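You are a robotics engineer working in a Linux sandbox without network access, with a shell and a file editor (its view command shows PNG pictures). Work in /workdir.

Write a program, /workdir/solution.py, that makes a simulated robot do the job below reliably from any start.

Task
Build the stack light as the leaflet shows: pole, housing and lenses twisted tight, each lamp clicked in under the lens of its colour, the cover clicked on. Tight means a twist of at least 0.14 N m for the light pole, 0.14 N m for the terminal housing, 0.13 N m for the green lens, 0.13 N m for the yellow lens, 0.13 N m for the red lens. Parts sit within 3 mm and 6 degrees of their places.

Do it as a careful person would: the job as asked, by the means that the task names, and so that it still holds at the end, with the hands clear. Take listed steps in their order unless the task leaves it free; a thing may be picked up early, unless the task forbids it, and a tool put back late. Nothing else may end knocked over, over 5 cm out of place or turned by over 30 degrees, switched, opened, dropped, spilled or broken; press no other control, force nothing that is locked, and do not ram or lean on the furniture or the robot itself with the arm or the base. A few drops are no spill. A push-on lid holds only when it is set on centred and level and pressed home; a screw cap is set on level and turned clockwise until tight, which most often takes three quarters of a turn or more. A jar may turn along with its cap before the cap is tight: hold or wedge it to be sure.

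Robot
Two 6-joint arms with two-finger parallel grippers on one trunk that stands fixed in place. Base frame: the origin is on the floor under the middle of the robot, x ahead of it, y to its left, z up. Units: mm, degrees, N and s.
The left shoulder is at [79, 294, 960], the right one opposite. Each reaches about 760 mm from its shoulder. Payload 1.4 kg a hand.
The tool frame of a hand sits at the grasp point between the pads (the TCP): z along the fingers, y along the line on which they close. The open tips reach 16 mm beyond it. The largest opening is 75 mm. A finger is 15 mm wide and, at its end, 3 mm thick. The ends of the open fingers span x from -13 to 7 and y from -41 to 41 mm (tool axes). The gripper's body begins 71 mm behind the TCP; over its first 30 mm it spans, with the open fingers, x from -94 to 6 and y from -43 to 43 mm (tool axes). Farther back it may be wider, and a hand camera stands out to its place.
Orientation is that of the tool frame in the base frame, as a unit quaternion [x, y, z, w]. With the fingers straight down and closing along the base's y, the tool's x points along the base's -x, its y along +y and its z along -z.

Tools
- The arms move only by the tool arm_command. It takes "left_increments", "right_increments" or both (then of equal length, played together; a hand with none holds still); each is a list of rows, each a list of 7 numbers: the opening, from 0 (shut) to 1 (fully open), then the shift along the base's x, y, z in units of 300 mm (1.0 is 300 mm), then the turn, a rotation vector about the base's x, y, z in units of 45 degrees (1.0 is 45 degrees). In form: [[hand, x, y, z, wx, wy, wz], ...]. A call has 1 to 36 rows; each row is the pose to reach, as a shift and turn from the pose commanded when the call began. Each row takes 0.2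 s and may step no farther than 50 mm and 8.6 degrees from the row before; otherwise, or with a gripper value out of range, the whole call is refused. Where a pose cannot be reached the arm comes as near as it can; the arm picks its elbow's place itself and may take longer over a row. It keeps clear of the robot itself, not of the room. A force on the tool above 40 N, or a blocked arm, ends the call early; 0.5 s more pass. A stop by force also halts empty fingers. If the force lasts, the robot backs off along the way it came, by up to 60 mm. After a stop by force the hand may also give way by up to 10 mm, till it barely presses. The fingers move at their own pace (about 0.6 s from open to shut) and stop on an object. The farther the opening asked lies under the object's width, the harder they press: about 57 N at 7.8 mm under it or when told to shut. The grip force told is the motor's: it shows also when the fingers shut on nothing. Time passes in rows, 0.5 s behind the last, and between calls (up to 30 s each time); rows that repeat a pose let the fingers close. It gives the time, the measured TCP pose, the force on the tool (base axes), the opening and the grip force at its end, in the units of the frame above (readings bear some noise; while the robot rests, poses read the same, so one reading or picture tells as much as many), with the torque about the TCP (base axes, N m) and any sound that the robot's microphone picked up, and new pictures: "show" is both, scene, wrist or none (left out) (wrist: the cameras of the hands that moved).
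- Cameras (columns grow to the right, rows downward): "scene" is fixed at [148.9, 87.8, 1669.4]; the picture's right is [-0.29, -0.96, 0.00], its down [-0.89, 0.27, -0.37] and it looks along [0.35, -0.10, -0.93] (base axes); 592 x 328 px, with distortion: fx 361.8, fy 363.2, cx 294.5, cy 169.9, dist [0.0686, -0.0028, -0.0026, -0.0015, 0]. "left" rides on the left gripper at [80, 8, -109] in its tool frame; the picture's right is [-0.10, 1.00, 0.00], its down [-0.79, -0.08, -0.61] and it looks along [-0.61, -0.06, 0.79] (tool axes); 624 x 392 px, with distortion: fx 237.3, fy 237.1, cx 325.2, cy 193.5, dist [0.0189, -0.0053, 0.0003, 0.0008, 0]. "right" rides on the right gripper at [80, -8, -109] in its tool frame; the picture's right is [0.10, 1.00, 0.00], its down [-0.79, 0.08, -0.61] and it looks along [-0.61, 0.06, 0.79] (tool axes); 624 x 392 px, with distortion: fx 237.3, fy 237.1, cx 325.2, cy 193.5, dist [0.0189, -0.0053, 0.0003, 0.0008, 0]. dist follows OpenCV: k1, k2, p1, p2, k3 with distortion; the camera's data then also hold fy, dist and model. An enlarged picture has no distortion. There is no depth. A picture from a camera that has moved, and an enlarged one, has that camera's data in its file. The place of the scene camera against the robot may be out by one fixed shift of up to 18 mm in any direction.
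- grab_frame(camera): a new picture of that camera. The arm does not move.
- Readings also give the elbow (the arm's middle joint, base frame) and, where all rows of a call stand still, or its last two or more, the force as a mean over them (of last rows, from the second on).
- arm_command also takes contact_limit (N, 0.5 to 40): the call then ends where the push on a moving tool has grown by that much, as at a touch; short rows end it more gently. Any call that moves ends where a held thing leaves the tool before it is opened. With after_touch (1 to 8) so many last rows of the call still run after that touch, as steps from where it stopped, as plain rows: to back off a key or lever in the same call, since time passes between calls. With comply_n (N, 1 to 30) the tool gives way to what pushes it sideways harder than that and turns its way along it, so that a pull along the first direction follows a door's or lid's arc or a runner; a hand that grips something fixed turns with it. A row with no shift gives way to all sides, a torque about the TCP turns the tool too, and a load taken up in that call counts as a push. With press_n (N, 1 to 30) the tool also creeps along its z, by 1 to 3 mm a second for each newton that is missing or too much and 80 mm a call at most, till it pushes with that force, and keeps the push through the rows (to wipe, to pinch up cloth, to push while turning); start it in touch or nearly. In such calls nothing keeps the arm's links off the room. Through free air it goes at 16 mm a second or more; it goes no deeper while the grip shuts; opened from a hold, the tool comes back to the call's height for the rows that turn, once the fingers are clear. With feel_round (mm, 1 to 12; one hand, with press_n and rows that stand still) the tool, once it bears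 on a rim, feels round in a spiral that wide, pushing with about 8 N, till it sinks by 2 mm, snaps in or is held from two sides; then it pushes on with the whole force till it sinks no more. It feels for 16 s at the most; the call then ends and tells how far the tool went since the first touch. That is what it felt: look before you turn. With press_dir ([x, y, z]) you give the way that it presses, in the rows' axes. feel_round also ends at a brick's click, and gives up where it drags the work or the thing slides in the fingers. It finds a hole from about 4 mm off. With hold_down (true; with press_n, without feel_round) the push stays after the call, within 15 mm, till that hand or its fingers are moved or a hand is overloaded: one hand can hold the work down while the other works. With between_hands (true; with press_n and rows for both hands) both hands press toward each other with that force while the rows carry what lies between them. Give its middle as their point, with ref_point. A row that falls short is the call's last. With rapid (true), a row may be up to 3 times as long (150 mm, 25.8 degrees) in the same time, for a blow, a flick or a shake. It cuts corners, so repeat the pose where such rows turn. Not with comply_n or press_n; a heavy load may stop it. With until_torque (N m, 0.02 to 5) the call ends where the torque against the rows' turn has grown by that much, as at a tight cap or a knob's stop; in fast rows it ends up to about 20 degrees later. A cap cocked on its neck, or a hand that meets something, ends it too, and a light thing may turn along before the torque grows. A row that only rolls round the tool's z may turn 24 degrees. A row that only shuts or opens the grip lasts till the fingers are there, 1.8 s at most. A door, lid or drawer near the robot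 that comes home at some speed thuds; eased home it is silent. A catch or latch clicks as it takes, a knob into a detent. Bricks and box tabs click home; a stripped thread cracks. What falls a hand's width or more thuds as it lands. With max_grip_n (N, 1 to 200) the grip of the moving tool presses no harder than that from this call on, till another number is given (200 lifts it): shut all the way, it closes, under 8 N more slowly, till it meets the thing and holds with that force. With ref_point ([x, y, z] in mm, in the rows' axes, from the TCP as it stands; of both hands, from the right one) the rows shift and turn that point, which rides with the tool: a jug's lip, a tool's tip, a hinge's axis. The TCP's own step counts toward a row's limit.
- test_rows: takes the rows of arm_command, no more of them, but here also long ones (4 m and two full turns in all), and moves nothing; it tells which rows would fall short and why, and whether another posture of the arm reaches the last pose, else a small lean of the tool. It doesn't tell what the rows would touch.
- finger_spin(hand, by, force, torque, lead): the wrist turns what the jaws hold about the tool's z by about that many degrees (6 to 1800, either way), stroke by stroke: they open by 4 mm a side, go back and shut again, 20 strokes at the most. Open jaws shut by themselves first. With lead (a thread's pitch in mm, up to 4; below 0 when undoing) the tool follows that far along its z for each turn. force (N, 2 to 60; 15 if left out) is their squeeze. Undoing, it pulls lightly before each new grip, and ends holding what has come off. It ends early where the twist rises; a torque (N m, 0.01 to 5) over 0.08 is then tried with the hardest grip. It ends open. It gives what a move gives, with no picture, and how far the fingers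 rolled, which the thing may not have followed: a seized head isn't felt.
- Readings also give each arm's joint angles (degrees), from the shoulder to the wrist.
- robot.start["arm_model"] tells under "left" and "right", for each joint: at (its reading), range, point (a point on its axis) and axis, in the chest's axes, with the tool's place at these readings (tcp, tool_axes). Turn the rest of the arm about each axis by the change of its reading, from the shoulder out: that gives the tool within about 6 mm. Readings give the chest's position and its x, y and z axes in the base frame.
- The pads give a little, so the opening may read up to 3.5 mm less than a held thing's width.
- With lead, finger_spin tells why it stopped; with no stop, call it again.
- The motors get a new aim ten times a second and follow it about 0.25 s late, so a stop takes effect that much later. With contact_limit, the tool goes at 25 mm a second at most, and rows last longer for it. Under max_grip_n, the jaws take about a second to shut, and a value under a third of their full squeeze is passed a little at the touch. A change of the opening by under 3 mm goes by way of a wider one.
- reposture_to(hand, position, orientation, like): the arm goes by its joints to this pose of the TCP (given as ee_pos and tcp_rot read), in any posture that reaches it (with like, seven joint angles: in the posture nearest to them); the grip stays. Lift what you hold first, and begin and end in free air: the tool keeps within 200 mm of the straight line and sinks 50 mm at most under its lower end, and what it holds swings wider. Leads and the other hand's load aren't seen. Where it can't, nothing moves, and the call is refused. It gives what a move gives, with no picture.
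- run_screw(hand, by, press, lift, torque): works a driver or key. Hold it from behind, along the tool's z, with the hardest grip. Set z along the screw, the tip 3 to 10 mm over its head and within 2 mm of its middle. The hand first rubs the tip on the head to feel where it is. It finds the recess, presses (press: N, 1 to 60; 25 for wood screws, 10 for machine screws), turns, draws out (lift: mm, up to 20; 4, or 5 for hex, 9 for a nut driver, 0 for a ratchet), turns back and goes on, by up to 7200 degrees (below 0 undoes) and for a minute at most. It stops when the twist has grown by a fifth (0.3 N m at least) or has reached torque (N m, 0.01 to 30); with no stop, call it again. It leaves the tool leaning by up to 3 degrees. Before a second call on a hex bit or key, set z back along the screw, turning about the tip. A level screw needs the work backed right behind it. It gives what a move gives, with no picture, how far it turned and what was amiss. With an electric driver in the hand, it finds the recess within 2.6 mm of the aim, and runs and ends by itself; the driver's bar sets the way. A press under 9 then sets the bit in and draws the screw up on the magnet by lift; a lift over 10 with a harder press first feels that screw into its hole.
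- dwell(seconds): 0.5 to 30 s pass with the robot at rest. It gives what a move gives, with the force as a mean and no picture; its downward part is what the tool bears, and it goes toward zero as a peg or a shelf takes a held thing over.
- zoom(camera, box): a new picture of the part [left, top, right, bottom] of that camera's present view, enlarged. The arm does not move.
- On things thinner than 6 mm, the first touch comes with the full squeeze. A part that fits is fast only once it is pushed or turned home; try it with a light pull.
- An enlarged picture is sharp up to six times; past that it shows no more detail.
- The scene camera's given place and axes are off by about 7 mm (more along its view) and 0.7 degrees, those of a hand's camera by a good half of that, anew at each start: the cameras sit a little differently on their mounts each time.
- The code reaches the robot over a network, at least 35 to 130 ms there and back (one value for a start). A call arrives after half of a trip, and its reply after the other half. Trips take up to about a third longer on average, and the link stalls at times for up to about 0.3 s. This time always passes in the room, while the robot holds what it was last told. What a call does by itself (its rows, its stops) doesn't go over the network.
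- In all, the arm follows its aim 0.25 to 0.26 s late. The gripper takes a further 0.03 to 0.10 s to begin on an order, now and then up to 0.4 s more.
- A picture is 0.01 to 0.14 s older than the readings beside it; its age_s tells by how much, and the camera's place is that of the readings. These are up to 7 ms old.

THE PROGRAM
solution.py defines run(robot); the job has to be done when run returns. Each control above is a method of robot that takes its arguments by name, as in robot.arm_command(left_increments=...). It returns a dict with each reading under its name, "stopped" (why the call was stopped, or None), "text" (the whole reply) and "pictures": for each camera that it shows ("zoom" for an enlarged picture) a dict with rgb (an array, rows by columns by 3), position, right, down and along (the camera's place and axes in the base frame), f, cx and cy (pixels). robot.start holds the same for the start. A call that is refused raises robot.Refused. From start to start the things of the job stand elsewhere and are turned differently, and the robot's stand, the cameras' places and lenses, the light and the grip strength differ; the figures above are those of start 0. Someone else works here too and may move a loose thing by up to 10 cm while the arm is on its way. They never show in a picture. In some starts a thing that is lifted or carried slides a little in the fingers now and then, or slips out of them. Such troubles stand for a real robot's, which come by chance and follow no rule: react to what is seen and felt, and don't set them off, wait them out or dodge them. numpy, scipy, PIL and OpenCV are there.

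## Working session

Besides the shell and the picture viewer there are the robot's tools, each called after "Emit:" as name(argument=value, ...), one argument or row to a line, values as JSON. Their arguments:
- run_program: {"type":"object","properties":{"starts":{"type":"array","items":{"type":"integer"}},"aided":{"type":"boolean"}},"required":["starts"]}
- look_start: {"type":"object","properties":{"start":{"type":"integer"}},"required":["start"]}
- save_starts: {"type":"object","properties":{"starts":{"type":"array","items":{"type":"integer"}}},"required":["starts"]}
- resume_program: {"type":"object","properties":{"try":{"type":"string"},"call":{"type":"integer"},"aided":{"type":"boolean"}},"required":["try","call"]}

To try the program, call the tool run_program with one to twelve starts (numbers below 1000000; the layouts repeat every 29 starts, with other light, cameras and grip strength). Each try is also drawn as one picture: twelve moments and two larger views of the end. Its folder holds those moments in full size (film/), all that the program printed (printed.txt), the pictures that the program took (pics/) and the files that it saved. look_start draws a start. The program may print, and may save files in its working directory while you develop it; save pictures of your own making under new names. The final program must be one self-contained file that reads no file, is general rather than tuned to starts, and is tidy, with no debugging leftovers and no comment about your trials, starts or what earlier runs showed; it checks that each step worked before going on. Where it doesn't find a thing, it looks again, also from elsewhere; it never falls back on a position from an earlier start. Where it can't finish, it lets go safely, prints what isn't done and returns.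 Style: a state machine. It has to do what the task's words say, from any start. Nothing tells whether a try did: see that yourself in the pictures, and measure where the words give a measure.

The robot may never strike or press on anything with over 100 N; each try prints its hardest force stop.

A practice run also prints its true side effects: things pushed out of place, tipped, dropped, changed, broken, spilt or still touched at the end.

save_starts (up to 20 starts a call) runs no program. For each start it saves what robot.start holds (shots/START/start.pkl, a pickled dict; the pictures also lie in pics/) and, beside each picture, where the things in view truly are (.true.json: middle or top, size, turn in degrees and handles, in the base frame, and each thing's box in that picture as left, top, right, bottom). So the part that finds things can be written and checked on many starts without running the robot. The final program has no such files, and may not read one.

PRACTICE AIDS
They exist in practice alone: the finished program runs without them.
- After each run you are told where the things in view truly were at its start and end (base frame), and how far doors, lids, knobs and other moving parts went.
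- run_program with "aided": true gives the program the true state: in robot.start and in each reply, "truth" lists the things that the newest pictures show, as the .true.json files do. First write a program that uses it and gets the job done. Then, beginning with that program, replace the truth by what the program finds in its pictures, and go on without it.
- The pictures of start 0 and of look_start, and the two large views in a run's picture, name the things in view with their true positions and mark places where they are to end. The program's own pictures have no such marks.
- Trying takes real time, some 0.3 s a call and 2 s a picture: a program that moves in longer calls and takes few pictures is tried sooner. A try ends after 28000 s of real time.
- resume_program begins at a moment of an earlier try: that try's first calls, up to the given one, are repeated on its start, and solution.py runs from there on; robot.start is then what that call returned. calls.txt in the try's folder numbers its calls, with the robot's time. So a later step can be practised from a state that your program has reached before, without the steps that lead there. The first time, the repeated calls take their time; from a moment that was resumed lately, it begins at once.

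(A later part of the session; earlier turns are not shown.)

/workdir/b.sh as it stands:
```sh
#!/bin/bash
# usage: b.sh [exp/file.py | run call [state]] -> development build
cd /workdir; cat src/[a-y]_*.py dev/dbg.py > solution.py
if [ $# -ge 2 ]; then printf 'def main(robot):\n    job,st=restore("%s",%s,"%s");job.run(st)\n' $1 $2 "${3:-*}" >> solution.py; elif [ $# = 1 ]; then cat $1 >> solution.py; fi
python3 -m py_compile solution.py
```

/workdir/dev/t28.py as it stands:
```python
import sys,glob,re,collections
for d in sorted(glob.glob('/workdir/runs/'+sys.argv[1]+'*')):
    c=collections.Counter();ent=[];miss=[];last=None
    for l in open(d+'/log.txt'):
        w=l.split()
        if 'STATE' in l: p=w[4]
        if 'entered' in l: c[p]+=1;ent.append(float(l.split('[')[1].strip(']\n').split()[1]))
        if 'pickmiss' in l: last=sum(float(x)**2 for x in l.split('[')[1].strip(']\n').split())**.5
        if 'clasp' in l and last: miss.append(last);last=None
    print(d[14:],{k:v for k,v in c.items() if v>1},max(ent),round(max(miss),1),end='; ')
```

```bash
cd /workdir && cat dev/dbg.py && cat dev/ev.py && cat dev/l.sh && cat dev/t27.py
```

```text
# development-only harness
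from collections import Counter
import pickle, time, traceback, builtins, glob as _glob
np.set_printoptions(precision=2,suppress=True,linewidth=220,legacy='1.25')
def short(p):
    n=getattr(p,'name',p);return {'light foot':'F','light pole':'P','terminal housing':'H','top cover':'C'}.get(n) or (n[0].upper() if 'lens' in n else n[0] if n.endswith('lamp') else n)
def strip(r): return {**r,'pictures':{k:{**p,'rgb':None} for k,p in r.get('pictures',{}).items()}}
class Spy:
    def __init__(s,robot):
        s._r=robot;s.start=robot.start;s.Refused=robot.Refused;s.log={0:('start',{},robot.start)};s.truth={};s.n=0;s.t=0;s.note(robot.start);s.rig=None
    def note(s,r):
        for t in r.get('truth',[]): s.truth[t['name'].replace(' insert','')]=t
    def __getattr__(s,name):
        def f(**k):
            try: r=getattr(s._r,name)(**k)
            except s.Refused as e: s.n+=1;s.log[s.n]=(name,k,None);say('REFUSED',name,e);raise
            s.n+=1;s.log[s.n]=(name,k,strip(r));s.note(r);s.t=r.get('time',s.t)
            ex=[l for l in r['text'].split('\n') if not l.startswith(('left_','right_','chest','time','taken','stops so')) and 'of its own' not in l and 'joints allow' not in l]
            if ex: say('REPLY',ex)
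            return r
        return f
SPY=None;LOGF=None;OUT='.';SAVE=True
def say(*a):
    builtins.print(SPY.n,f'{SPY.t:.0f}s',*[round(float(x),2) if isinstance(x,float) else x for x in a],file=LOGF,flush=True)
def print(*a): say('PRINT',*a);builtins.print(str(a[0])[:90])
def overlay(view,outl):
    im=np.clip(view.rgb,0,255).astype(np.uint8)
    for k,(e,_) in outl.items():
        d,w=e.locate(2)
        for p,g in zip(e.pixels,(w>0)&(abs(d)<1)): cv2.circle(im,tuple(int(a) for a in p*16),7,(0,255,255) if g else (255,0,255),-1,cv2.LINE_AA,4)
    return im[::-1,::-1]
def err(rig,p):
    t=SPY.truth.get(p.name)
    if not p.found: return short(p)+'?'+(f"{t['centre']}t{t['tilt']}" if t else '')
    b,a=rig.place(p);return short(p)+(f"{np.linalg.norm(b+a*p.height/2-t['centre']):.0f}"+(f"t{t['tilt']}" if t['tilt']>1 else '') if t else '')
def trace(kind,*a):
    if kind=='observe':
        shot,outline,parts,scores=a;view=shot.view
        say('obs',shot.arm.hand,f'x{view.focal/237.3:.1f}',' '.join(f'{short(parts[k])}{s:.2f}' for k,s in scores.items()))
        cv2.imwrite(f'{OUT}/o{SPY.n:04d}.jpg',overlay(view,outline(view))[:,:,::-1],[1,90])
    elif kind=='state':
        job,st=a;t=job.transfer
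        say('STATE',st.__name__,short(job.part),t and f'{short(t.part)} {t.pick.arm.hand} t{t.pick.tilt}>{t.drop.tilt} {t.place and np.r_[t.place]}' if st.__name__=='pick' else '',' '.join(err(job.rig,p) for p in job.rig.parts) if SPY.truth and job.planner else '')
        if SAVE and job.planner: ckpt(job,st.__name__)
    elif kind=='gauge':
        p,rig=a;s,ax=rig.seat(p);b,d=rig.place(p);t=SPY.truth.get(p.name);f=SPY.truth.get('light foot')
        say('gauge',short(p),b-s,np.degrees((d-ax)[:2]),t and (t['centre'],t['yaw'],t['tilt'],f['centre'][:2],f['yaw']))
    elif kind=='claim': say('claim',short(a[0][0].part),len(a[0]),a[1],a[0][0].middle,a[0][0].axis)
    else: say(kind,*a)
SPACES={}
class _P(pickle.Pickler):
    top=None
    def persistent_id(s,o):
        if isinstance(o,Spy): return 'spy'
        if isinstance(o,type) and globals().get(o.__name__) is o: return 'c:'+o.__name__
        if isinstance(o,Space) and o is not s.top:
            if id(o) not in SPACES:
                SPACES[id(o)]=(f'sp_{SPY.n}.pkl',o);p=_P(open(SPACES[id(o)][0],'wb'));p.top=o;p.dump(o)
            return 's:'+SPACES[id(o)][0]
class _Old(tuple):
    def __new__(c,*a): return Grasp(*a) if len(a)==len(Grasp._fields) else tuple.__new__(c,a)
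class _U(pickle.Unpickler):
    def persistent_load(s,p): return SPY if p=='spy' else (_Old if p=='c:Grasp' else globals()[p[2:]]) if p[0]=='c' else _U(open(_U.dir+p[2:],'rb')).load()
def ckpt(job,name): _P(open(f'ck_{SPY.n}_{name}.pkl','wb')).dump((job,name,SPY.start['pictures']['left']['rgb'].shape,strip(SPY.start),SPY.truth,SPY.t))
def restore(run,n,name='*'):
    _U.dir=f'/workdir/runs/{run}/';import os
    job,name,shape,SPY.start,SPY.truth,SPY.t=_U(open(min(_glob.glob(_U.dir+f'ck_{n}_{name}.pkl'),key=lambda f:'plan' not in f),'rb')).load();SPY.n=n
    for p in SPY.start['pictures'].values(): p['rgb']=np.zeros(shape,np.uint8)
    for p,k in zip(job.rig.parts,kit()): p.__dict__.update({a:b for a,b in k.__dict__.items() if a not in('found','holder','fast','under','sought') or a not in p.__dict__})
    if not hasattr(job.planner,'dice'): job.planner.attempts,job.planner.dice,job.attempts,job.transfer=0,np.random.default_rng(0),0,None
    return job,getattr(job,name)
main=run
def run(robot):
    global SPY,LOGF
    SPY=Spy(robot);LOGF=open('log.txt','w');t0=time.time()
    try: main(SPY)
    except Exception: say(traceback.format_exc());builtins.print(traceback.format_exc()[-400:])
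    finally:
        say('real',time.time()-t0,'cpu',time.process_time());pickle.dump(SPY.log,open('log.pkl','wb'))
import sys,glob,re
for d in sorted(glob.glob(f'/workdir/runs/{sys.argv[1]}*'),key=lambda d:int(d.split('start')[1])):
    L=open(d+'/log.txt').read().split('\n');print('==',d[14:],L[-2][:60]);st='';lo='';snd=''
    for i,l in enumerate(L):
        w=l.split()
        if 'STATE' in l: st=w[3]+' '+w[4]
        if ' obs ' in l: lo=l
        if 'heard' in l: snd+=f" {w[0]}:{st[:2]}{st[-1]}:{re.search('heard: ([a-z, ]*)',l)[1]}"
        if 'JUMP' in l: print('  ',st,l[:100])
        if 'PRINT' in l and 'built' not in l and 'Not done' not in l:
            q=re.findall(r'\w\?\[[^]]*\]t\d+',L[i+1]);print('  ',w[0],st,l.split('): ',1)[-1][:60].replace(' from its place',''),'|',' '.join(lo.split()[3:])[:60] if 'gone' in l or 'seen' in l else re.sub('.*can: ','',L[i-1])[:90] if 'REPLY' in L[i-1] and 'reach' in l else '',*q)
    print('   sounds',snd)
#!/bin/bash
# l.sh run from to [exclude regex]
awk -v a=$2 -v b=$3 '($1+0>=a && $1+0<=b) || $1!~/^[0-9]+$/' /workdir/runs/$1/log.txt | grep -Ev "${4:-xxxx}" | cut -c1-${W:-150}
from u import *
import re
np.set_printoptions(precision=2,suppress=True,linewidth=200)
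def strokes(run):
    L=load(run);parts={};p=None
    for l in open(f'/workdir/runs/{run}/log.txt'):
        w=l.split()
        if len(w)>4 and w[2]=='STATE': p=w[4]
        if len(w)>4 and w[2]=='turn':
            n=int(w[0]);t=np.array(re.search(r'\[([^]]*)\]',l)[1].split(),float)+float(w[3]);h=list(L[n][1])[0].split('_')[0];ns=range(n-len(t)+1,n+1);r0=L[ns[0]-1][2]
            parts.setdefault(p,[]).append(dict(n=n,idle=float(w[3]),lag=t,tq=np.array([L[k][2][h+'_wrist_torque'][2] for k in ns]),off=np.array([np.linalg.norm(np.subtract(L[k][2][h+'_ee_pos'],r0[h+'_ee_pos'])[:2]) for k in ns])))
    return parts
if __name__=='__main__':
  for d in sorted(glob.glob('/workdir/runs/'+sys.argv[1]+'*')):
    run=d.split('/')[-1];P=strokes(run);fr=[s for v in P.values() for s in v[:-1]];lag=np.concatenate([s['lag'] for s in fr]);tq=np.concatenate([s['tq'] for s in fr]);off=np.concatenate([s['off'] for s in fr])
    print(run[9:],'idle',np.percentile([s['idle'] for s in fr],[0,100]),'lag',np.percentile(lag,[2,50,98]),'tq',np.percentile(tq,[2,50,98]),f'off {off.max():.0f}','| tq',np.array([v[-1]['tq'].max() for v in P.values()]),'off',np.array([v[-1]['off'].max() for v in P.values()]).round())
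```

```bash
cd /workdir && ./b.sh && cp solution.py dev/sol028.py && df -h /workdir | tail -1
```

```text
/dev/vda        252G  8.1G   74G  10% /
```

Emit:
run_program(
  starts=[200,201,202,203,204,205,206,207,208,209,210,211],
)

```text
start 200: the program ran to its end; ended at 1454 s after 719 calls; force stops 0; side effects: none; picture: runs/028_start200/film.png
truly, at the start (base frame, mm): light foot middle [489.0, 70.0, 754.0], turned -46.0 degrees; light pole middle [521.0, -63.0, 769.0], turned -147.0 degrees; terminal housing middle [350.0, -30.0, 760.0], turned -13.0 degrees; green lamp insert middle [380.0, 69.0, 757.0], turned -176.0 degrees; green lens middle [567.0, 10.0, 766.0], turned -173.0 degrees; yellow lamp insert middle [693.0, -72.0, 757.0], turned 80.0 degrees; yellow lens middle [398.0, 146.0, 766.0], turned 79.0 degrees; red lamp insert middle [409.0, 26.0, 757.0], turned -176.0 degrees; red lens middle [670.0, 55.0, 766.0], turned -133.0 degrees; top cover middle [352.0, 248.0, 747.0], turned -117.0 degrees; lamp holder middle [488.0, -113.0, 747.0], turned -45.0 degrees; guard post middle [222.0, 319.0, 755.0], turned -45.0 degrees; guard post middle [169.0, 363.0, 755.0], turned -45.0 degrees; stack light leaflet middle [637.0, 339.0, 873.0], turned -50.0 degrees; guard post middle [117.0, 407.0, 755.0], turned -45.0 degrees
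truly, at the end (base frame, mm): light foot middle [295.0, 116.0, 754.0], turned -178.0 degrees; light pole middle [295.0, 116.0, 790.0], turned 43.0 degrees; terminal housing middle [295.0, 116.0, 830.0], turned -99.0 degrees; green lens middle [295.0, 116.0, 871.0], turned 14.0 degrees; yellow lens middle [295.0, 116.0, 917.0], turned -75.0 degrees; red lens middle [295.0, 116.0, 963.0], turned 108.0 degrees; top cover middle [295.0, 116.0, 991.0], turned -145.0 degrees; guard post middle [222.0, 319.0, 755.0], turned -45.0 degrees; guard post middle [169.0, 363.0, 755.0], turned -45.0 degrees; guard post middle [117.0, 407.0, 755.0], turned -45.0 degrees; stack light leaflet middle [637.0, 339.0, 873.0], turned -50.0 degrees; lamp holder middle [488.0, -113.0, 747.0], turned -45.0 degrees
The stack light is built.

start 201: the program ran to its end; ended at 1459 s after 729 calls; force stops 0; side effects: none; picture: runs/028_start201/film.png
truly, at the start (base frame, mm): light foot middle [634.0, -64.0, 754.0], turned -31.0 degrees; light pole middle [410.0, 87.0, 769.0], turned -14.0 degrees; terminal housing middle [442.0, -14.0, 760.0], turned -44.0 degrees; green lamp insert middle [310.0, 73.0, 757.0], turned 168.0 degrees; green lens middle [548.0, -138.0, 766.0], turned 22.0 degrees; yellow lamp insert middle [470.0, -234.0, 757.0], turned -176.0 degrees; yellow lens middle [346.0, 144.0, 766.0], turned 120.0 degrees; red lamp insert middle [503.0, 116.0, 757.0], turned 94.0 degrees; red lens middle [438.0, 173.0, 766.0], turned -14.0 degrees; top cover middle [246.0, 104.0, 747.0], turned -121.0 degrees; lamp holder middle [417.0, -113.0, 747.0], turned -45.0 degrees; guard post middle [151.0, 319.0, 755.0], turned -45.0 degrees; guard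 post middle [99.0, 363.0, 755.0], turned -45.0 degrees; stack light leaflet middle [662.0, 214.0, 873.0], turned -39.0 degrees
truly, at the end (base frame, mm): light foot middle [302.0, -56.0, 754.0], turned -40.0 degrees; light pole middle [302.0, -56.0, 790.0], turned -120.0 degrees; terminal housing middle [302.0, -56.0, 830.0], turned -131.0 degrees; green lens middle [302.0, -56.0, 871.0], turned -113.0 degrees; yellow lens middle [302.0, -56.0, 917.0], turned -29.0 degrees; red lens middle [302.0, -56.0, 963.0], turned -133.0 degrees; top cover middle [302.0, -56.0, 991.0], turned -29.0 degrees; guard post middle [151.0, 319.0, 755.0], turned -45.0 degrees; guard post middle [99.0, 363.0, 755.0], turned -45.0 degrees; lamp holder middle [417.0, -113.0, 747.0], turned -45.0 degrees; stack light leaflet middle [662.0, 214.0, 873.0], turned -39.0 degrees
pick (green lamp): no free way was found
pick (green lamp): no free way was found
pick (green lamp): no free way was found
The stack light is built.

start 202: the program ran to its end; ended at 1695 s after 861 calls; force stops 0; side effects: none; picture: runs/028_start202/film.png
truly, at the start (base frame, mm): light foot middle [350.0, 61.0, 754.0], turned -126.0 degrees; light pole middle [378.0, 176.0, 769.0], turned 122.0 degrees; terminal housing middle [338.0, -94.0, 760.0], turned 24.0 degrees; green lamp insert middle [463.0, -24.0, 757.0], turned -84.0 degrees; green lens middle [566.0, -129.0, 766.0], turned 126.0 degrees; yellow lamp insert middle [417.0, -152.0, 757.0], turned -133.0 degrees; yellow lens middle [403.0, -235.0, 766.0], turned -98.0 degrees; red lamp insert middle [730.0, -109.0, 757.0], turned 82.0 degrees; red lens middle [677.0, 23.0, 766.0], turned -102.0 degrees; top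 cover middle [552.0, 134.0, 747.0], turned -2.0 degrees; lamp holder middle [523.0, -219.0, 747.0], turned -45.0 degrees; guard post middle [152.0, 301.0, 755.0], turned -45.0 degrees; guard post middle [205.0, 257.0, 755.0], turned -45.0 degrees; bench guard leaflet middle [215.0, 696.0, 873.0], turned -45.0 degrees; guard post middle [257.0, 213.0, 755.0], turned -45.0 degrees; guard foot middle [25.0, 506.0, 753.0], turned -45.0 degrees
truly, at the end (base frame, mm): light foot middle [297.0, 92.0, 754.0], turned 121.0 degrees; light pole middle [297.0, 92.0, 790.0], turned -24.0 degrees; terminal housing middle [297.0, 92.0, 830.0], turned -57.0 degrees; green lens middle [297.0, 92.0, 871.0], turned -4.0 degrees; yellow lens middle [297.0, 92.0, 917.0], turned 105.0 degrees; red lens middle [297.0, 92.0, 963.0], turned 161.0 degrees; top cover middle [297.0, 92.0, 991.0], turned -11.0 degrees; guard post middle [205.0, 257.0, 755.0], turned -45.0 degrees; guard post middle [257.0, 213.0, 755.0], turned -45.0 degrees; lamp holder middle [523.0, -219.0, 747.0], turned -45.0 degrees; bench guard leaflet middle [215.0, 696.0, 873.0], turned -45.0 degrees; stack light leaflet middle [681.0, 252.0, 873.0], turned -43.0 degrees
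pick (green lens): the green lens is gone from its place
The stack light is built.

start 203: the program ran to its end; ended at 1305 s after 674 calls; force stops 0; side effects: none; picture: runs/028_start203/film.png
truly, at the start (base frame, mm): light foot middle [333.0, 150.0, 754.0], turned -127.0 degrees; light pole middle [416.0, 37.0, 769.0], turned 146.0 degrees; terminal housing middle [272.0, 39.0, 760.0], turned 48.0 degrees; green lamp insert middle [599.0, 5.0, 757.0], turned -161.0 degrees; green lens middle [633.0, -168.0, 766.0], turned -116.0 degrees; yellow lamp insert middle [511.0, 44.0, 757.0], turned 166.0 degrees; yellow lens middle [357.0, -22.0, 766.0], turned 17.0 degrees; red lamp insert middle [610.0, 109.0, 757.0], turned -72.0 degrees; red lens middle [522.0, -34.0, 766.0], turned -120.0 degrees; top cover middle [371.0, 268.0, 747.0], turned 165.0 degrees; guard post middle [222.0, 319.0, 755.0], turned -45.0 degrees; lamp holder middle [488.0, -113.0, 747.0], turned -45.0 degrees; guard post middle [169.0, 363.0, 755.0], turned -45.0 degrees; guard post middle [117.0, 407.0, 755.0], turned -45.0 degrees; stack light leaflet middle [719.0, 280.0, 873.0], turned -44.0 degrees
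truly, at the end (base frame, mm): light foot middle [327.0, 148.0, 754.0], turned 102.0 degrees; terminal housing middle [327.0, 148.0, 830.0], turned 39.0 degrees; green lens middle [327.0, 148.0, 871.0], turned 123.0 degrees; yellow lens middle [327.0, 148.0, 917.0], turned -105.0 degrees; red lens middle [327.0, 148.0, 963.0], turned 132.0 degrees; top cover middle [327.0, 148.0, 991.0], turned 141.0 degrees; guard post middle [222.0, 319.0, 755.0], turned -45.0 degrees; guard post middle [169.0, 363.0, 755.0], turned -45.0 degrees; guard post middle [117.0, 407.0, 755.0], turned -45.0 degrees; lamp holder middle [488.0, -113.0, 747.0], turned -45.0 degrees
pick (terminal housing): the terminal housing is gone from its place
The stack light is built.

start 204: the program ran to its end; ended at 1563 s after 798 calls; force stops 0; side effects: none; picture: runs/028_start204/film.png
truly, at the start (base frame, mm): light foot middle [525.0, 235.0, 754.0], turned -31.0 degrees; light pole middle [685.0, 162.0, 769.0], turned -52.0 degrees; terminal housing middle [387.0, 97.0, 760.0], turned 49.0 degrees; green lamp insert middle [533.0, 94.0, 757.0], turned -31.0 degrees; green lens middle [536.0, -185.0, 766.0], turned -18.0 degrees; yellow lamp insert middle [602.0, -62.0, 757.0], turned -36.0 degrees; yellow lens middle [491.0, 52.0, 766.0], turned 74.0 degrees; red lamp insert middle [360.0, 219.0, 757.0], turned 59.0 degrees; red lens middle [564.0, -15.0, 766.0], turned 157.0 degrees; top cover middle [430.0, 347.0, 747.0], turned 117.0 degrees; guard post middle [292.0, 319.0, 755.0], turned -45.0 degrees; guard post middle [240.0, 363.0, 755.0], turned -45.0 degrees; guard post middle [188.0, 407.0, 755.0], turned -45.0 degrees
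truly, at the end (base frame, mm): light foot middle [298.0, 114.0, 754.0], turned -162.0 degrees; terminal housing middle [298.0, 114.0, 830.0], turned -47.0 degrees; green lens middle [298.0, 114.0, 871.0], turned -155.0 degrees; yellow lens middle [298.0, 114.0, 917.0], turned -72.0 degrees; red lens middle [298.0, 114.0, 963.0], turned 73.0 degrees; top cover middle [298.0, 114.0, 991.0], turned 72.0 degrees; guard post middle [292.0, 319.0, 755.0], turned -45.0 degrees; guard post middle [240.0, 363.0, 755.0], turned -45.0 degrees; guard post middle [188.0, 407.0, 755.0], turned -45.0 degrees
pick (green lens): the green lens is gone from its place
The stack light is built.

start 205: the program ran to its end; ended at 1534 s after 758 calls; force stops 0; side effects: none; picture: runs/028_start205/film.png
truly, at the start (base frame, mm): light foot middle [465.0, -80.0, 754.0], turned 147.0 degrees; light pole middle [455.0, 163.0, 769.0], turned 157.0 degrees; terminal housing middle [307.0, -93.0, 760.0], turned -32.0 degrees; green lamp insert middle [480.0, 53.0, 757.0], turned 39.0 degrees; green lens middle [757.0, -151.0, 766.0], turned 85.0 degrees; yellow lamp insert middle [600.0, -76.0, 757.0], turned -105.0 degrees; yellow lens middle [332.0, 10.0, 766.0], turned -55.0 degrees; red lamp insert middle [616.0, -199.0, 757.0], turned 5.0 degrees; red lens middle [439.0, -200.0, 766.0], turned 146.0 degrees; top cover middle [562.0, -14.0, 747.0], turned 46.0 degrees; guard post middle [292.0, 178.0, 755.0], turned -45.0 degrees; guard post middle [240.0, 222.0, 755.0], turned -45.0 degrees; guard post middle [188.0, 265.0, 755.0], turned -45.0 degrees; lamp holder middle [559.0, -255.0, 747.0], turned -45.0 degrees
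truly, at the end (base frame, mm): light foot middle [359.0, 122.0, 754.0], turned 64.0 degrees; terminal housing middle [359.0, 122.0, 830.0], turned -65.0 degrees; green lens middle [359.0, 122.0, 871.0], turned -58.0 degrees; yellow lens middle [359.0, 122.0, 917.0], turned -178.0 degrees; red lens middle [359.0, 122.0, 963.0], turned 54.0 degrees; top cover middle [359.0, 122.0, 991.0], turned 47.0 degrees; guard post middle [240.0, 222.0, 755.0], turned -45.0 degrees; guard post middle [188.0, 265.0, 755.0], turned -45.0 degrees; guard post middle [292.0, 178.0, 755.0], turned -45.0 degrees; bench guard leaflet middle [250.0, 660.0, 873.0], turned -45.0 degrees; lamp holder middle [559.0, -255.0, 747.0], turned -45.0 degrees; guard foot middle [60.0, 470.0, 753.0], turned -45.0 degrees
The stack light is built.

start 206: the program ran to its end; ended at 1428 s after 729 calls; force stops 0; side effects: none; picture: runs/028_start206/film.png
truly, at the start (base frame, mm): light foot middle [657.0, 21.0, 754.0], turned -61.0 degrees; light pole middle [388.0, 218.0, 769.0], turned -156.0 degrees; terminal housing middle [350.0, 321.0, 760.0], turned 92.0 degrees; green lamp insert middle [527.0, -86.0, 757.0], turned 127.0 degrees; green lens middle [518.0, 173.0, 766.0], turned 164.0 degrees; yellow lamp insert middle [520.0, -38.0, 757.0], turned 113.0 degrees; yellow lens middle [475.0, 39.0, 766.0], turned 145.0 degrees; red lamp insert middle [596.0, -194.0, 757.0], turned -29.0 degrees; red lens middle [386.0, 9.0, 766.0], turned 22.0 degrees; top cover middle [277.0, 164.0, 747.0], turned -99.0 degrees; guard post middle [222.0, 319.0, 755.0], turned -45.0 degrees; lamp holder middle [488.0, -113.0, 747.0], turned -45.0 degrees; guard post middle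 [169.0, 363.0, 755.0], turned -45.0 degrees; stack light leaflet middle [597.0, 350.0, 873.0], turned -48.0 degrees; guard post middle [117.0, 407.0, 755.0], turned -45.0 degrees
truly, at the end (base frame, mm): light foot middle [326.0, 87.0, 754.0], turned 160.0 degrees; terminal housing middle [326.0, 87.0, 830.0], turned -45.0 degrees; green lens middle [326.0, 87.0, 871.0], turned -23.0 degrees; yellow lens middle [326.0, 87.0, 917.0], turned 11.0 degrees; red lens middle [326.0, 87.0, 963.0], turned -114.0 degrees; top cover middle [326.0, 87.0, 991.0], turned -70.0 degrees; guard post middle [222.0, 319.0, 755.0], turned -45.0 degrees; guard post middle [169.0, 363.0, 755.0], turned -45.0 degrees; stack light leaflet middle [597.0, 350.0, 873.0], turned -48.0 degrees; guard post middle [117.0, 407.0, 755.0], turned -45.0 degrees; lamp holder middle [488.0, -113.0, 747.0], turned -45.0 degrees
The stack light is built.

start 207: the program ran to its end; ended at 1422 s after 737 calls; force stops 0; side effects: none; picture: runs/028_start207/film.png
truly, at the start (base frame, mm): light foot middle [462.0, 109.0, 754.0], turned -137.0 degrees; light pole middle [394.0, 249.0, 769.0], turned 77.0 degrees; terminal housing middle [344.0, 51.0, 760.0], turned -155.0 degrees; green lamp insert middle [345.0, -31.0, 757.0], turned 46.0 degrees; green lens middle [684.0, -82.0, 766.0], turned 14.0 degrees; yellow lamp insert middle [594.0, 34.0, 757.0], turned -104.0 degrees; yellow lens middle [555.0, 178.0, 766.0], turned 35.0 degrees; red lamp insert middle [304.0, -40.0, 757.0], turned -149.0 degrees; red lens middle [416.0, -6.0, 766.0], turned 52.0 degrees; top cover middle [634.0, 90.0, 747.0], turned 150.0 degrees; guard post middle [222.0, 319.0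, 755.0], turned -45.0 degrees; guard post middle [169.0, 363.0, 755.0], turned -45.0 degrees; lamp holder middle [488.0, -113.0, 747.0], turned -45.0 degrees; guard post middle [117.0, 407.0, 755.0], turned -45.0 degrees; stack light leaflet middle [731.0, 269.0, 873.0], turned -39.0 degrees
truly, at the end (base frame, mm): light foot middle [310.0, 154.0, 754.0], turned 102.0 degrees; light pole middle [310.0, 154.0, 790.0], turned -61.0 degrees; terminal housing middle [310.0, 154.0, 830.0], turned 122.0 degrees; green lens middle [310.0, 154.0, 871.0], turned -114.0 degrees; yellow lens middle [310.0, 154.0, 917.0], turned -109.0 degrees; red lens middle [310.0, 154.0, 963.0], turned -53.0 degrees; top cover middle [310.0, 154.0, 991.0], turned 138.0 degrees; guard post middle [222.0, 319.0, 755.0], turned -45.0 degrees; guard post middle [169.0, 363.0, 755.0], turned -45.0 degrees; guard post middle [117.0, 407.0, 755.0], turned -45.0 degrees
The stack light is built.

start 208: the program ran to its end; ended at 1424 s after 730 calls; force stops 0; side effects: none; picture: runs/028_start208/film.png
truly, at the start (base frame, mm): light foot middle [490.0, 117.0, 754.0], turned 27.0 degrees; light pole middle [507.0, -106.0, 769.0], turned -5.0 degrees; terminal housing middle [294.0, -119.0, 760.0], turned 71.0 degrees; green lamp insert middle [509.0, -174.0, 757.0], turned 92.0 degrees; green lens middle [508.0, -38.0, 766.0], turned -114.0 degrees; yellow lamp insert middle [372.0, 57.0, 757.0], turned 140.0 degrees; yellow lens middle [578.0, -175.0, 766.0], turned -124.0 degrees; red lamp insert middle [602.0, 54.0, 757.0], turned 121.0 degrees; red lens middle [512.0, 260.0, 766.0], turned -96.0 degrees; top cover middle [596.0, 242.0, 747.0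], turned 161.0 degrees; lamp holder middle [365.0, -125.0, 747.0], turned -90.0 degrees; guard post middle [482.0, 369.0, 755.0], turned -90.0 degrees; guard post middle [476.0, 437.0, 755.0], turned -90.0 degrees
truly, at the end (base frame, mm): light foot middle [361.0, 248.0, 754.0], turned -66.0 degrees; light pole middle [361.0, 248.0, 790.0], turned -56.0 degrees; terminal housing middle [361.0, 248.0, 830.0], turned 27.0 degrees; green lens middle [361.0, 248.0, 871.0], turned 109.0 degrees; yellow lens middle [361.0, 248.0, 917.0], turned 153.0 degrees; red lens middle [361.0, 248.0, 963.0], turned 169.0 degrees; top cover middle [361.0, 248.0, 991.0], turned 158.0 degrees; guard post middle [482.0, 369.0, 755.0], turned -90.0 degrees; guard post middle [476.0, 437.0, 755.0], turned -90.0 degrees; guard post middle [470.0, 505.0, 755.0], turned -90.0 degrees; lamp holder middle [365.0, -125.0, 747.0], turned -90.0 degrees; cross rail middle [330.0, 660.0, 755.0], turned -91.0 degrees; cross rail middle [405.0, 660.0, 755.0], turned -91.0 degrees
pick (terminal housing): the terminal housing is gone from its place
The stack light is built.

start 209: the program ran to its end; ended at 1794 s after 897 calls; force stops 0; side effects: none; picture: runs/028_start209/film.png
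truly, at the start (base frame, mm): light foot middle [563.0, 25.0, 754.0], turned -101.0 degrees; light pole middle [415.0, -50.0, 769.0], turned 88.0 degrees; terminal housing middle [417.0, 162.0, 760.0], turned -160.0 degrees; green lamp insert middle [348.0, -45.0, 757.0], turned -61.0 degrees; green lens middle [480.0, 98.0, 766.0], turned 151.0 degrees; yellow lamp insert middle [457.0, -32.0, 757.0], turned -57.0 degrees; yellow lens middle [270.0, -7.0, 766.0], turned -124.0 degrees; red lamp insert middle [346.0, 37.0, 757.0], turned 60.0 degrees; red lens middle [583.0, -140.0, 766.0], turned -108.0 degrees; top cover middle [325.0, 226.0, 747.0], turned -143.0 degrees; guard post middle [222.0, 249.0, 755.0], turned -45.0 degrees; lamp holder middle [488.0, -184.0, 747.0], turned -45.0 degrees; guard post middle [169.0, 292.0, 755.0], turned -45.0 degrees; guard post middle [117.0, 336.0, 755.0], turned -45.0 degrees; stack light leaflet middle [674.0, 227.0, 873.0], turned -51.0 degrees
truly, at the end (base frame, mm): light foot middle [282.0, 117.0, 754.0], turned 119.0 degrees; terminal housing middle [282.0, 117.0, 830.0], turned 87.0 degrees; green lens middle [282.0, 117.0, 871.0], turned -28.0 degrees; yellow lens middle [282.0, 117.0, 917.0], turned 125.0 degrees; red lens middle [282.0, 117.0, 963.0], turned 166.0 degrees; top cover middle [282.0, 117.0, 991.0], turned -105.0 degrees; guard post middle [222.0, 249.0, 755.0], turned -45.0 degrees; guard post middle [169.0, 292.0, 755.0], turned -45.0 degrees; guard post middle [117.0, 336.0, 755.0], turned -45.0 degrees; lamp holder middle [488.0, -184.0, 747.0], turned -45.0 degrees; stack light leaflet middle [674.0, 227.0, 873.0], turned -51.0 degrees
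set_on (top cover): stopped in row 13 (left hand): the held thing left the tool; the comma
The stack light is built.

start 210: the program ran to its end; ended at 1917 s after 922 calls; force stops 0; side effects: none; picture: runs/028_start210/film.png
truly, at the start (base frame, mm): light foot middle [571.0, -124.0, 754.0], turned 39.0 degrees; light pole middle [438.0, 93.0, 769.0], turned 31.0 degrees; terminal housing middle [455.0, 229.0, 760.0], turned -125.0 degrees; green lamp insert middle [479.0, -12.0, 757.0], turned 8.0 degrees; green lens middle [365.0, 47.0, 766.0], turned -84.0 degrees; yellow lamp insert middle [452.0, -229.0, 757.0], turned 97.0 degrees; yellow lens middle [564.0, 144.0, 766.0], turned 173.0 degrees; red lamp insert middle [387.0, 114.0, 757.0], turned 129.0 degrees; red lens middle [622.0, 82.0, 766.0], turned 63.0 degrees; top cover middle [268.0, 212.0, 747.0], turned 150.0 degrees; lamp holder middle [417.0, -113.0, 747.0], turned -45.0 degrees; stack light leaflet middle [608.0, 328.0, 873.0], turned -42.0 degrees
truly, at the end (base frame, mm): light foot middle [293.0, -55.0, 754.0], turned -37.0 degrees; light pole middle [293.0, -55.0, 790.0], turned 62.0 degrees; terminal housing middle [293.0, -55.0, 830.0], turned 145.0 degrees; green lens middle [293.0, -55.0, 871.0], turned 133.0 degrees; yellow lens middle [293.0, -55.0, 917.0], turned -17.0 degrees; red lens middle [293.0, -55.0, 963.0], turned -88.0 degrees; top cover middle [293.0, -55.0, 991.0], turned 106.0 degrees; stack light leaflet middle [608.0, 328.0, 873.0], turned -42.0 degrees; lamp holder middle [417.0, -113.0, 747.0], turned -45.0 degrees
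set_on (light pole): the light pole is not seen at the light
The stack light is built.

start 211: the program ran to its end; ended at 1620 s after 818 calls; force stops 0; side effects: none; picture: runs/028_start211/film.png
truly, at the start (base frame, mm): light foot middle [482.0, 233.0, 754.0], turned -40.0 degrees; light pole middle [319.0, 107.0, 769.0], turned 45.0 degrees; terminal housing middle [380.0, 135.0, 760.0], turned 148.0 degrees; green lamp insert middle [715.0, -256.0, 757.0], turned 150.0 degrees; green lens middle [415.0, -77.0, 766.0], turned -48.0 degrees; yellow lamp insert middle [607.0, 32.0, 757.0], turned 114.0 degrees; yellow lens middle [467.0, 64.0, 766.0], turned 162.0 degrees; red lamp insert middle [677.0, 67.0, 757.0], turned 81.0 degrees; red lens middle [602.0, -109.0, 766.0], turned -35.0 degrees; top cover middle [557.0, 163.0, 747.0], turned 123.0 degrees; guard post middle [292.0, 249.0, 755.0], turned -45.0 degrees; guard post middle [240.0, 292.0, 755.0], turned -45.0 degrees; lamp holder middle [559.0, -184.0, 747.0], turned -45.0 degrees
truly, at the end (base frame, mm): light foot middle [394.0, 205.0, 754.0], turned -154.0 degrees; light pole middle [394.0, 205.0, 790.0], turned -43.0 degrees; terminal housing middle [394.0, 205.0, 830.0], turned 60.0 degrees; green lens middle [394.0, 205.0, 871.0], turned -180.0 degrees; yellow lens middle [394.0, 205.0, 917.0], turned 37.0 degrees; red lens middle [394.0, 205.0, 963.0], turned -38.0 degrees; top cover middle [394.0, 205.0, 991.0], turned 147.0 degrees; guard post middle [240.0, 292.0, 755.0], turned -45.0 degrees; guard post middle [292.0, 249.0, 755.0], turned -45.0 degrees; lamp holder middle [559.0, -184.0, 747.0], turned -45.0 degrees; bench guard leaflet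 middle [250.0, 731.0, 873.0], turned -45.0 degrees; guard foot middle [60.0, 541.0, 753.0], turned -45.0 degrees
pick (light foot): the terminal housing slipped out of the fingers
The stack light is built.
```

```bash
cd /workdir/dev && python3 ev.py 028 | cut -c1-220; python3 t27.py 028 | cut -c1-220; python3 t28.py 028 | cut -c1-200
```

```text
== 028_start200 719 1454s real 1661.73 cpu 105.77
   sounds  359:seg:snap 501:pry:snap 590:ser:snap 710:prC:snap
== 028_start201 729 1459s real 1610.82 cpu 106.7
   336 pick g no free way was found | 
   336 pick g no free way was found | 
   336 pick g no free way was found | 
   press y 455 923s JUMP yellow lamp 0.33 0.73 [-0.16  0.1   1.03  0.01 -0.01 -0.  ]
   sounds  361:seg:snap 453:pry:snap 584:prr:snap 717:seC:snap
== 028_start202 861 1695s real 1824.24 cpu 112.86
   400 pick G the green lens is gone | right x2.2 G0.00
   sounds  384:seg:snap 524:sey:snap 710:prr:snap 849:seC:snap
== 028_start203 674 1305s real 1461.98 cpu 102.5
   166 pick H the terminal housing is gone | left x1.0 F1.00 P0.86 H0.01 g1.00 y0.97 Y0.96 R0.98
   sounds  366:prg:snap 478:pry:snap 571:ser:snap 662:seC:snap
== 028_start204 798 1563s real 1709.16 cpu 121.88
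   435 pick G the green lens is gone | left x1.0 G0.03 y0.89 Y0.92 R0.98
   sounds  404:prg:snap 578:sey:snap 682:ser:snap 786:seC:snap
== 028_start205 758 1534s real 1659.13 cpu 101.89
   sounds  374:seg:snap 526:pry:snap 649:ser:snap 746:seC:snap
== 028_start206 729 1428s real 1611.03 cpu 107.21
   sounds  382:prg:snap 508:sey:snap 621:ser:snap 720:prC:snap
== 028_start207 737 1422s real 1598.74 cpu 96.57
   sounds  360:seg:snap 524:pry:snap 634:ser:snap 725:seC:snap
== 028_start208 730 1424s real 1582.66 cpu 116.53
   187 pick H the terminal housing is gone | left x1.0 H0.01
   sounds  352:seg:snap 446:sey:snap 620:ser:snap 718:seC:snap
== 028_start209 897 1794s real 1919.76 cpu 139.03
   745 set_on C stopped in row 13 (left hand): the held thing left the tool; | 
   set_down C 821 1646s JUMP top cover 0.16 0.91 [-1.61  0.07  0.86  0.06  0.   -0.07]
   sounds  394:prg:snap 509:sey:snap 624:ser:snap 743:seC:thud 885:seC:snap
== 028_start210 922 1917s real 2037.9 cpu 151.21
   set_on P 68 149s JUMP light pole 0.48 0.71 [ -8.66   0.22 -19.74  -0.    -0.01   0.  ]
   set_on P 72 160s JUMP light pole 0.15 0.5 [ 0.2   0.01  0.64 -0.    0.    0.  ]
   79 set_on P the light pole is not seen at the light | right x1.4 F0.72 P0.00 H1.00 g1.00 G0.64 Y0.80 R0.86 C1.00
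   twist H 413 901s JUMP terminal housing 0.65 0.8 [-0.09 -0.06 -0.56 -0.    0.05 -0.  ]
   press C 919 1904s JUMP top cover 0.26 1.0 [-0.01  0.02  0.07  0.   -0.   -0.  ]
   sounds  495:prg:snap 596:sey:snap 763:ser:snap 913:prC:snap
== 028_start211 818 1620s real 1729.28 cpu 107.88
   39 pick F the terminal housing slipped out of the fingers | 
   sounds  429:prg:snap 533:sey:snap 677:ser:snap 806:seC:snap
200 idle [0. 0.] lag [0.   0.05 0.09] tq [0.   0.05 0.09] off 3 | tq [0.53 0.52 0.48 0.48 0.57] off [3. 2. 2. 2. 4.]
201 idle [0. 0.] lag [0.01 0.05 0.1 ] tq [0.01 0.05 0.1 ] off 5 | tq [0.61 0.5  0.57 0.57 0.64] off [4. 6. 5. 4. 5.]
202 idle [0. 0.] lag [0.   0.05 0.09] tq [0.   0.05 0.09] off 9 | tq [0.51 0.53 0.55 0.43 0.6 ] off [2. 3. 5. 4. 6.]
203 idle [0. 0.] lag [-0.02  0.04  0.08] tq [-0.01  0.04  0.08] off 2 | tq [0.53 0.61 0.44 0.4  0.55] off [1. 4. 1. 4. 3.]
204 idle [0. 0.] lag [0.01 0.05 0.09] tq [0.02 0.05 0.09] off 3 | tq [0.52 0.48 0.62 0.66 0.5 ] off [1. 5. 3. 3. 4.]
205 idle [0. 0.] lag [0.01 0.05 0.09] tq [0.01 0.05 0.09] off 7 | tq [0.54 0.49 0.54 0.57 0.64] off [3. 4. 5. 3. 3.]
206 idle [0. 0.] lag [0.01 0.05 0.09] tq [0.01 0.05 0.09] off 4 | tq [0.54 0.55 0.53 0.45 0.54] off [2. 2. 2. 5. 4.]
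207 idle [0. 0.] lag [0.   0.06 0.09] tq [0.01 0.06 0.09] off 8 | tq [0.39 0.56 0.56 0.56 0.6 ] off [2. 3. 5. 5. 5.]
208 idle [0. 0.] lag [0.01 0.06 0.09] tq [0.01 0.06 0.09] off 6 | tq [0.55 0.54 0.56 0.51 0.63] off [5. 4. 8. 7. 8.]
209 idle [0. 0.] lag [-0.01  0.06  0.11] tq [-0.01  0.06  0.11] off 8 | tq [0.59 0.45 0.5  0.59 0.54] off [3. 7. 7. 9. 7.]
210 idle [0. 0.] lag [0.01 0.05 0.1 ] tq [0.02 0.06 0.1 ] off 9 | tq [0.58 0.56 0.61 0.61 0.64] off [4. 1. 3. 3. 6.]
211 idle [0. 0.] lag [0.   0.05 0.1 ] tq [0.01 0.05 0.1 ] off 5 | tq [0.58 0.38 0.6  0.52 0.59] off [5. 5. 5. 5. 5.]
028_start200 {} 0.98 2.1; 028_start201 {} 0.96 4.1; 028_start202 {} 1.63 2.4; 028_start203 {} 0.69 2.1; 028_start204 {} 1.63 4.0; 028_start205 {} 0.71 2.5; 028_start206 {'y': 2} 1.16 2.3; 028_start207
```

View /workdir/runs/028_start209/film.png

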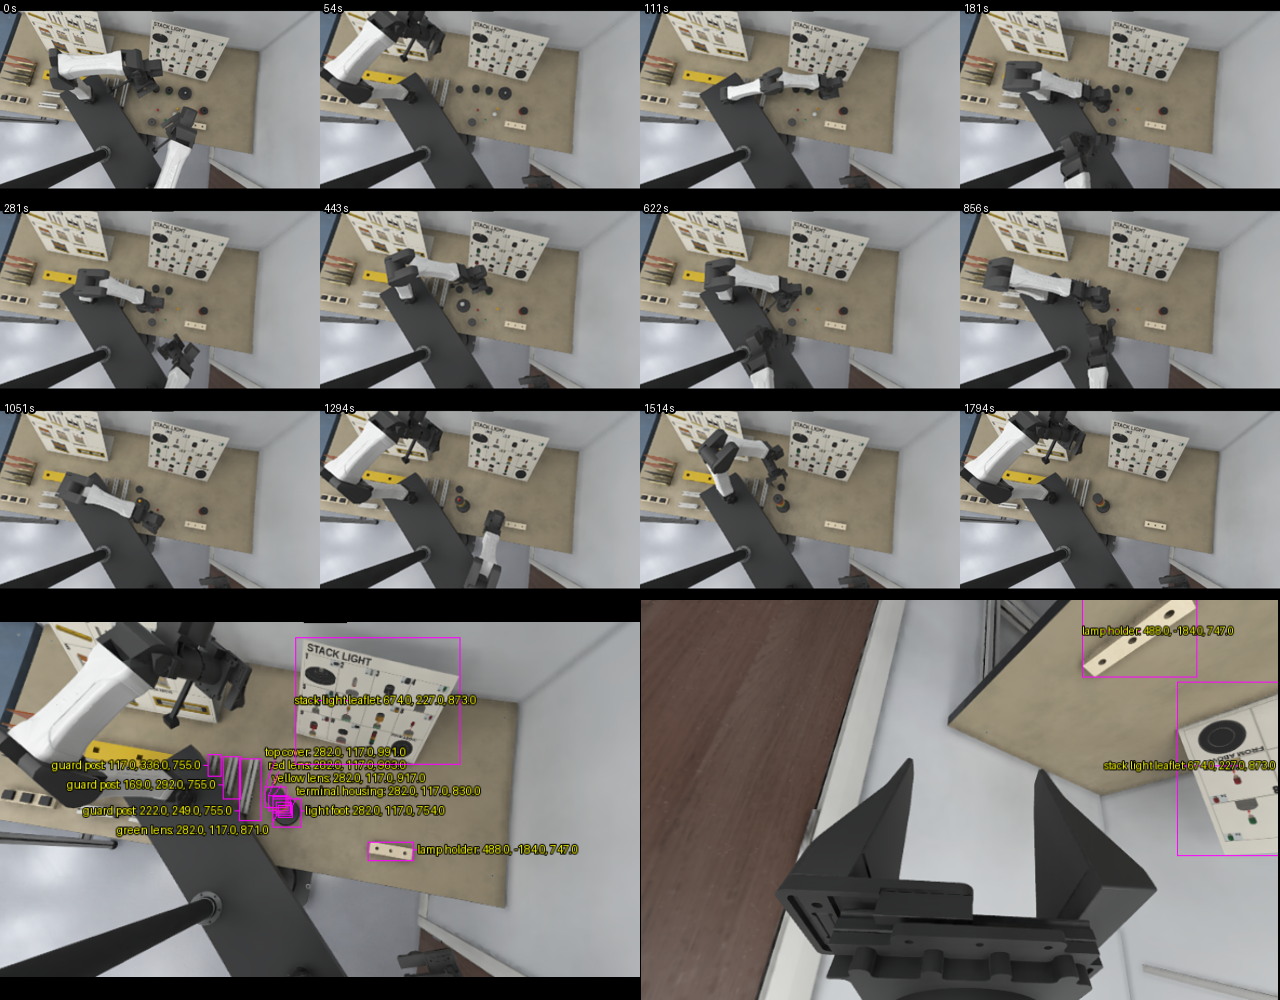

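```bash
cd /workdir/dev && W=170 ./l.sh 028_start201 325 345; echo; W=170 ./l.sh 028_start210 55 100
```

```text
325 689s obs left x4.5 F0.92 P0.97 H0.98 G0.36 y1.00
326 689s obs right x1.9 F0.91 P1.00 H0.57 g1.00 C1.00
326 689s obs right x1.9 F0.91 P1.00 H0.58 g1.00 C1.00
326 689s gauge H [0.02 0.03 0.07] [ 0.14 -0.04] None
327 694s settle r [ 0.07  0.42 -0.41  0.33 -0.06  0.13] [-0.23  0.61 -0.84] 1.5 [7.79 4.52 0.11] 0
328 696s clasp 49.0 50.1
331 701s turn 0.0 [0.17 0.5 ] [ 2.11  5.05 -0.22] [ 0.9 -1.7 10.7]
335 706s obs left x4.5 F0.89 P0.94 H0.95 G0.98 y1.00
336 706s obs right x2.7 F0.98 P1.00 H0.81 g1.00 C1.00
336 706s gauge H [-0.01  0.03 -0.05] [ 0.12 -0.06] None
336 706s STATE plan H  
336 706s STATE fetch g  
336 706s STATE pick g g right t25>25 None 
336 706s PRINT pick (green lamp): no free way was found
336 706s STATE recover g  
336 706s STATE plan g  
336 706s STATE fetch g  
336 706s STATE pick g g right t25>25 None 
336 706s PRINT pick (green lamp): no free way was found
336 706s STATE recover g  
336 706s STATE plan g  
336 706s STATE fetch g  
336 706s STATE pick g g right t25>25 None 
336 706s PRINT pick (green lamp): no free way was found
336 706s STATE recover g  
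337 715s STATE plan g  
337 715s STATE fetch g  
337 715s STATE pick g g right t25>25 None 
340 725s obs right x1.0 F1.00 H0.85 g1.00 Y0.97 r1.00 R0.85 C0.93
341 725s obs right x4.2 g1.00 Y0.90 C0.64
341 725s pickmiss [ 0.3  -2.5  70.84]
343 728s obs right x4.0 g1.00 Y0.92 C0.64
343 728s pickmiss [ 0.66 -0.18 34.16]
345 730s obs right x3.9 g1.00 Y0.96 C0.52
345 730s pickmiss [-0.29  1.35  1.47]

55 124s obs right x1.0 P0.86 H0.96 g1.00 G1.00 Y1.00 r1.00 R1.00 C1.00
56 124s obs right x2.9 P0.93 H1.00 G1.00 Y0.77 r0.98 R0.96
56 124s pickmiss [ 2.33 -0.36 73.34]
58 126s obs right x2.9 P0.99 H1.00 G1.00 Y0.81 r0.96 R0.97
58 126s pickmiss [ 0.38 -1.34 52.63]
60 133s settle r [ 0.11 -0.19  0.81 -0.55  0.21  0.15] [-1.58 -0.91 -1.87] 2.0 [12.78  5.72  0.97] -0.0
61 136s settle r [ 0.06 -0.12 -0.49  0.18  0.08  0.06] [1.36 2.06 3.45] 2.0 [12.83  5.77  0.98] -0.0
62 140s settle r [ 0.04  0.09 -0.12  0.04  0.08  0.06] [ 0.05  0.33 -0.19] 2.0 [12.82  5.74  0.97] -0.0
63 140s obs right x2.6 P0.96 H1.00 G0.77 Y0.96 r0.93 R0.93
63 140s pickmiss [-1.03  0.52 -0.71]
64 142s clasp 23.7 25.0
65 145s STATE set_on P  
67 149s obs right x1.0 F0.89 P0.52 g1.00 G0.95 y1.00 R1.00 C1.00
67 149s obs right x1.0 F0.89 P0.56 g1.00 G0.62 y1.00 R1.00 C1.00
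68 149s obs right x2.6 F0.42 P0.48 g1.00 G0.92 r0.92 R0.97
68 149s obs right x2.6 F0.42 P0.71 g1.00 G0.64 r0.92 R0.97
68 149s JUMP light pole 0.48 0.71 [ -8.66   0.22 -19.74  -0.    -0.01   0.  ]
68 149s inhand [ 4.67  0.26 13.71 -0.42 -0.01 -0.91]
70 156s obs left x1.0 F0.89 g0.97 G0.97 r0.98
72 160s obs left x2.7 F0.89 P0.15 G0.93
72 160s obs left x2.7 F0.89 P0.50 G0.93
72 160s JUMP light pole 0.15 0.5 [ 0.2   0.01  0.64 -0.    0.    0.  ]
73 160s obs right x1.3 F0.73 P0.13 H1.00 g1.00 G0.72 Y0.60 R0.88 C1.00
73 160s obs right x1.3 F0.73 P0.02 H1.00 g1.00 G0.60 Y0.60 R0.88 C1.00
73 160s gauge P [21.78 21.98 44.14] [-4.57 -5.32] None
74 164s settle r [-0.07 -1.7  -1.46 -4.13  0.12 -0.11] [22.08 22.47 22.45] 2.5 [7.42 5.1  1.26] -0.8
75 168s settle r [-0.05 -1.42 -1.22 -4.9   0.21 -0.16] [22.68 22.83 20.92] 2.5 [7.43 5.08 1.26] -0.8
76 171s settle r [ 0.06 -1.01 -1.04 -5.7   0.2  -0.02] [22.62 23.98 18.84] 2.5 [7.46 5.04 1.27] -0.8
77 175s settle r [-0.02 -0.87 -1.05 -5.82  0.12 -0.02] [22.97 23.95 18.27] 2.5 [7.47 5.04 1.27] -0.8
78 175s obs left x2.9 F0.89 P0.30 G0.96
78 175s obs left x2.9 F0.89 P0.26 G0.96
79 175s obs right x1.4 F0.72 P0.13 H1.00 g1.00 G0.73 Y0.80 R0.86 C1.00
79 175s obs right x1.4 F0.72 P0.00 H1.00 g1.00 G0.64 Y0.80 R0.86 C1.00
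79 175s PRINT set_on (light pole): the light pole is not seen at the light
79 175s STATE recover P  
79 175s STATE plan P  
79 175s STATE put_back P  
79 175s STATE set_down P  
81 182s obs right x1.0 P0.14 H0.95 Y0.65 r1.00 R0.99
81 182s obs right x1.0 P0.10 H0.95 Y0.65 r1.00 R0.99
82 182s obs right x2.5 P0.12 H0.82 Y0.62 R0.88
82 182s obs right x2.5 P0.00 H0.82 Y0.48 R0.88
82 182s inhand [ 6.83  0.27 14.52 -0.43 -0.01 -0.9 ]
84 186s obs right x1.0 P0.13 H0.92 g1.00 G0.75 r1.00 R0.99
84 186s obs right x1.0 P0.44 H0.92 g1.00 G0.75 r1.00 R0.99
85 190s settle r [ 0.17 -1.94  0.1   0.97 -0.32  0.25] [-0.68  3.28 16.59] 3 [13.74  6.16  1.07] -0.8
86 194s settle r [ 0.15 -1.59  0.59 -0.52 -0.37  0.29] [ 1.09  4.84 12.33] 3 [13.76  6.15  1.09] -0.8
87 197s settle r [ 0.15 -0.79 -0.31 -0.43 -0.29  0.05] [2.83 5.84 9.59] 3 [13.82  6.15  1.08] -0.8
88 201s settle r [ 0.1  -0.36 -0.87 -0.27 -0.24  0.13] [3.95 6.1  8.39] 3 [13.85  6.15  1.08] -0.8
93 210s obs right x2.7 P0.09 H0.94 Y0.86 R0.94
93 210s obs right x2.7 P0.00 H0.94 Y0.88 R0.94
93 210s STATE plan P  
93 210s STATE search P  
96 227s obs left x1.0 F1.00 H1.00 g1.00 G0.97 Y1.00 r1.00 R1.00 C0.96
100 240s obs right x1.0 H1.00 g1.00 G0.77 Y0.99 r1.00 R0.96 C1.00
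100 240s claim P 2 0.8 [472.78  68.41 752.5 ] [0.87 0.5  0.  ]
100 240s obs left x1.0 F1.00 P0.50 H1.00 g1.00 G0.97 Y1.00 r1.00 R1.00 C1.00
100 240s obs right x1.0 P0.85 H1.00 g1.00 G0.77 Y0.99 r1.00 R1.00 C1.00
```

```bash
cd /workdir/dev && cat o.py | head -30; python3 o.py 028_start210 63 67 68 70 72 73 78 79 82
```

```text
from u import *
import os
run=sys.argv[1];ims=[]
if os.path.exists('/workdir/dev/v.png'): os.remove('/workdir/dev/v.png')
for n in sys.argv[2:]:
    if '_' in n: run=n;continue
    f=picmap(run).get(int(n[1:]),'') if n[0]=='r' else f'/tmp/rp/{run}/o{int(n[1:]):04d}.jpg' if n[0]=='t' else f'/workdir/runs/{run}/o{int(n):04d}.jpg'
    if not os.path.exists(f): print('missing',n);continue
    im=cv2.imread(f);im=im[::-1,::-1].copy() if n[0]=='r' else im;cv2.putText(im,n,(5,20),0,.7,(0,0,255),2);ims.append(im)
sheet(ims,min(len(ims),2 if len(ims)==4 else 3),rgb=False,scale=1 if len(ims) in(1,2,4) else .8)
```

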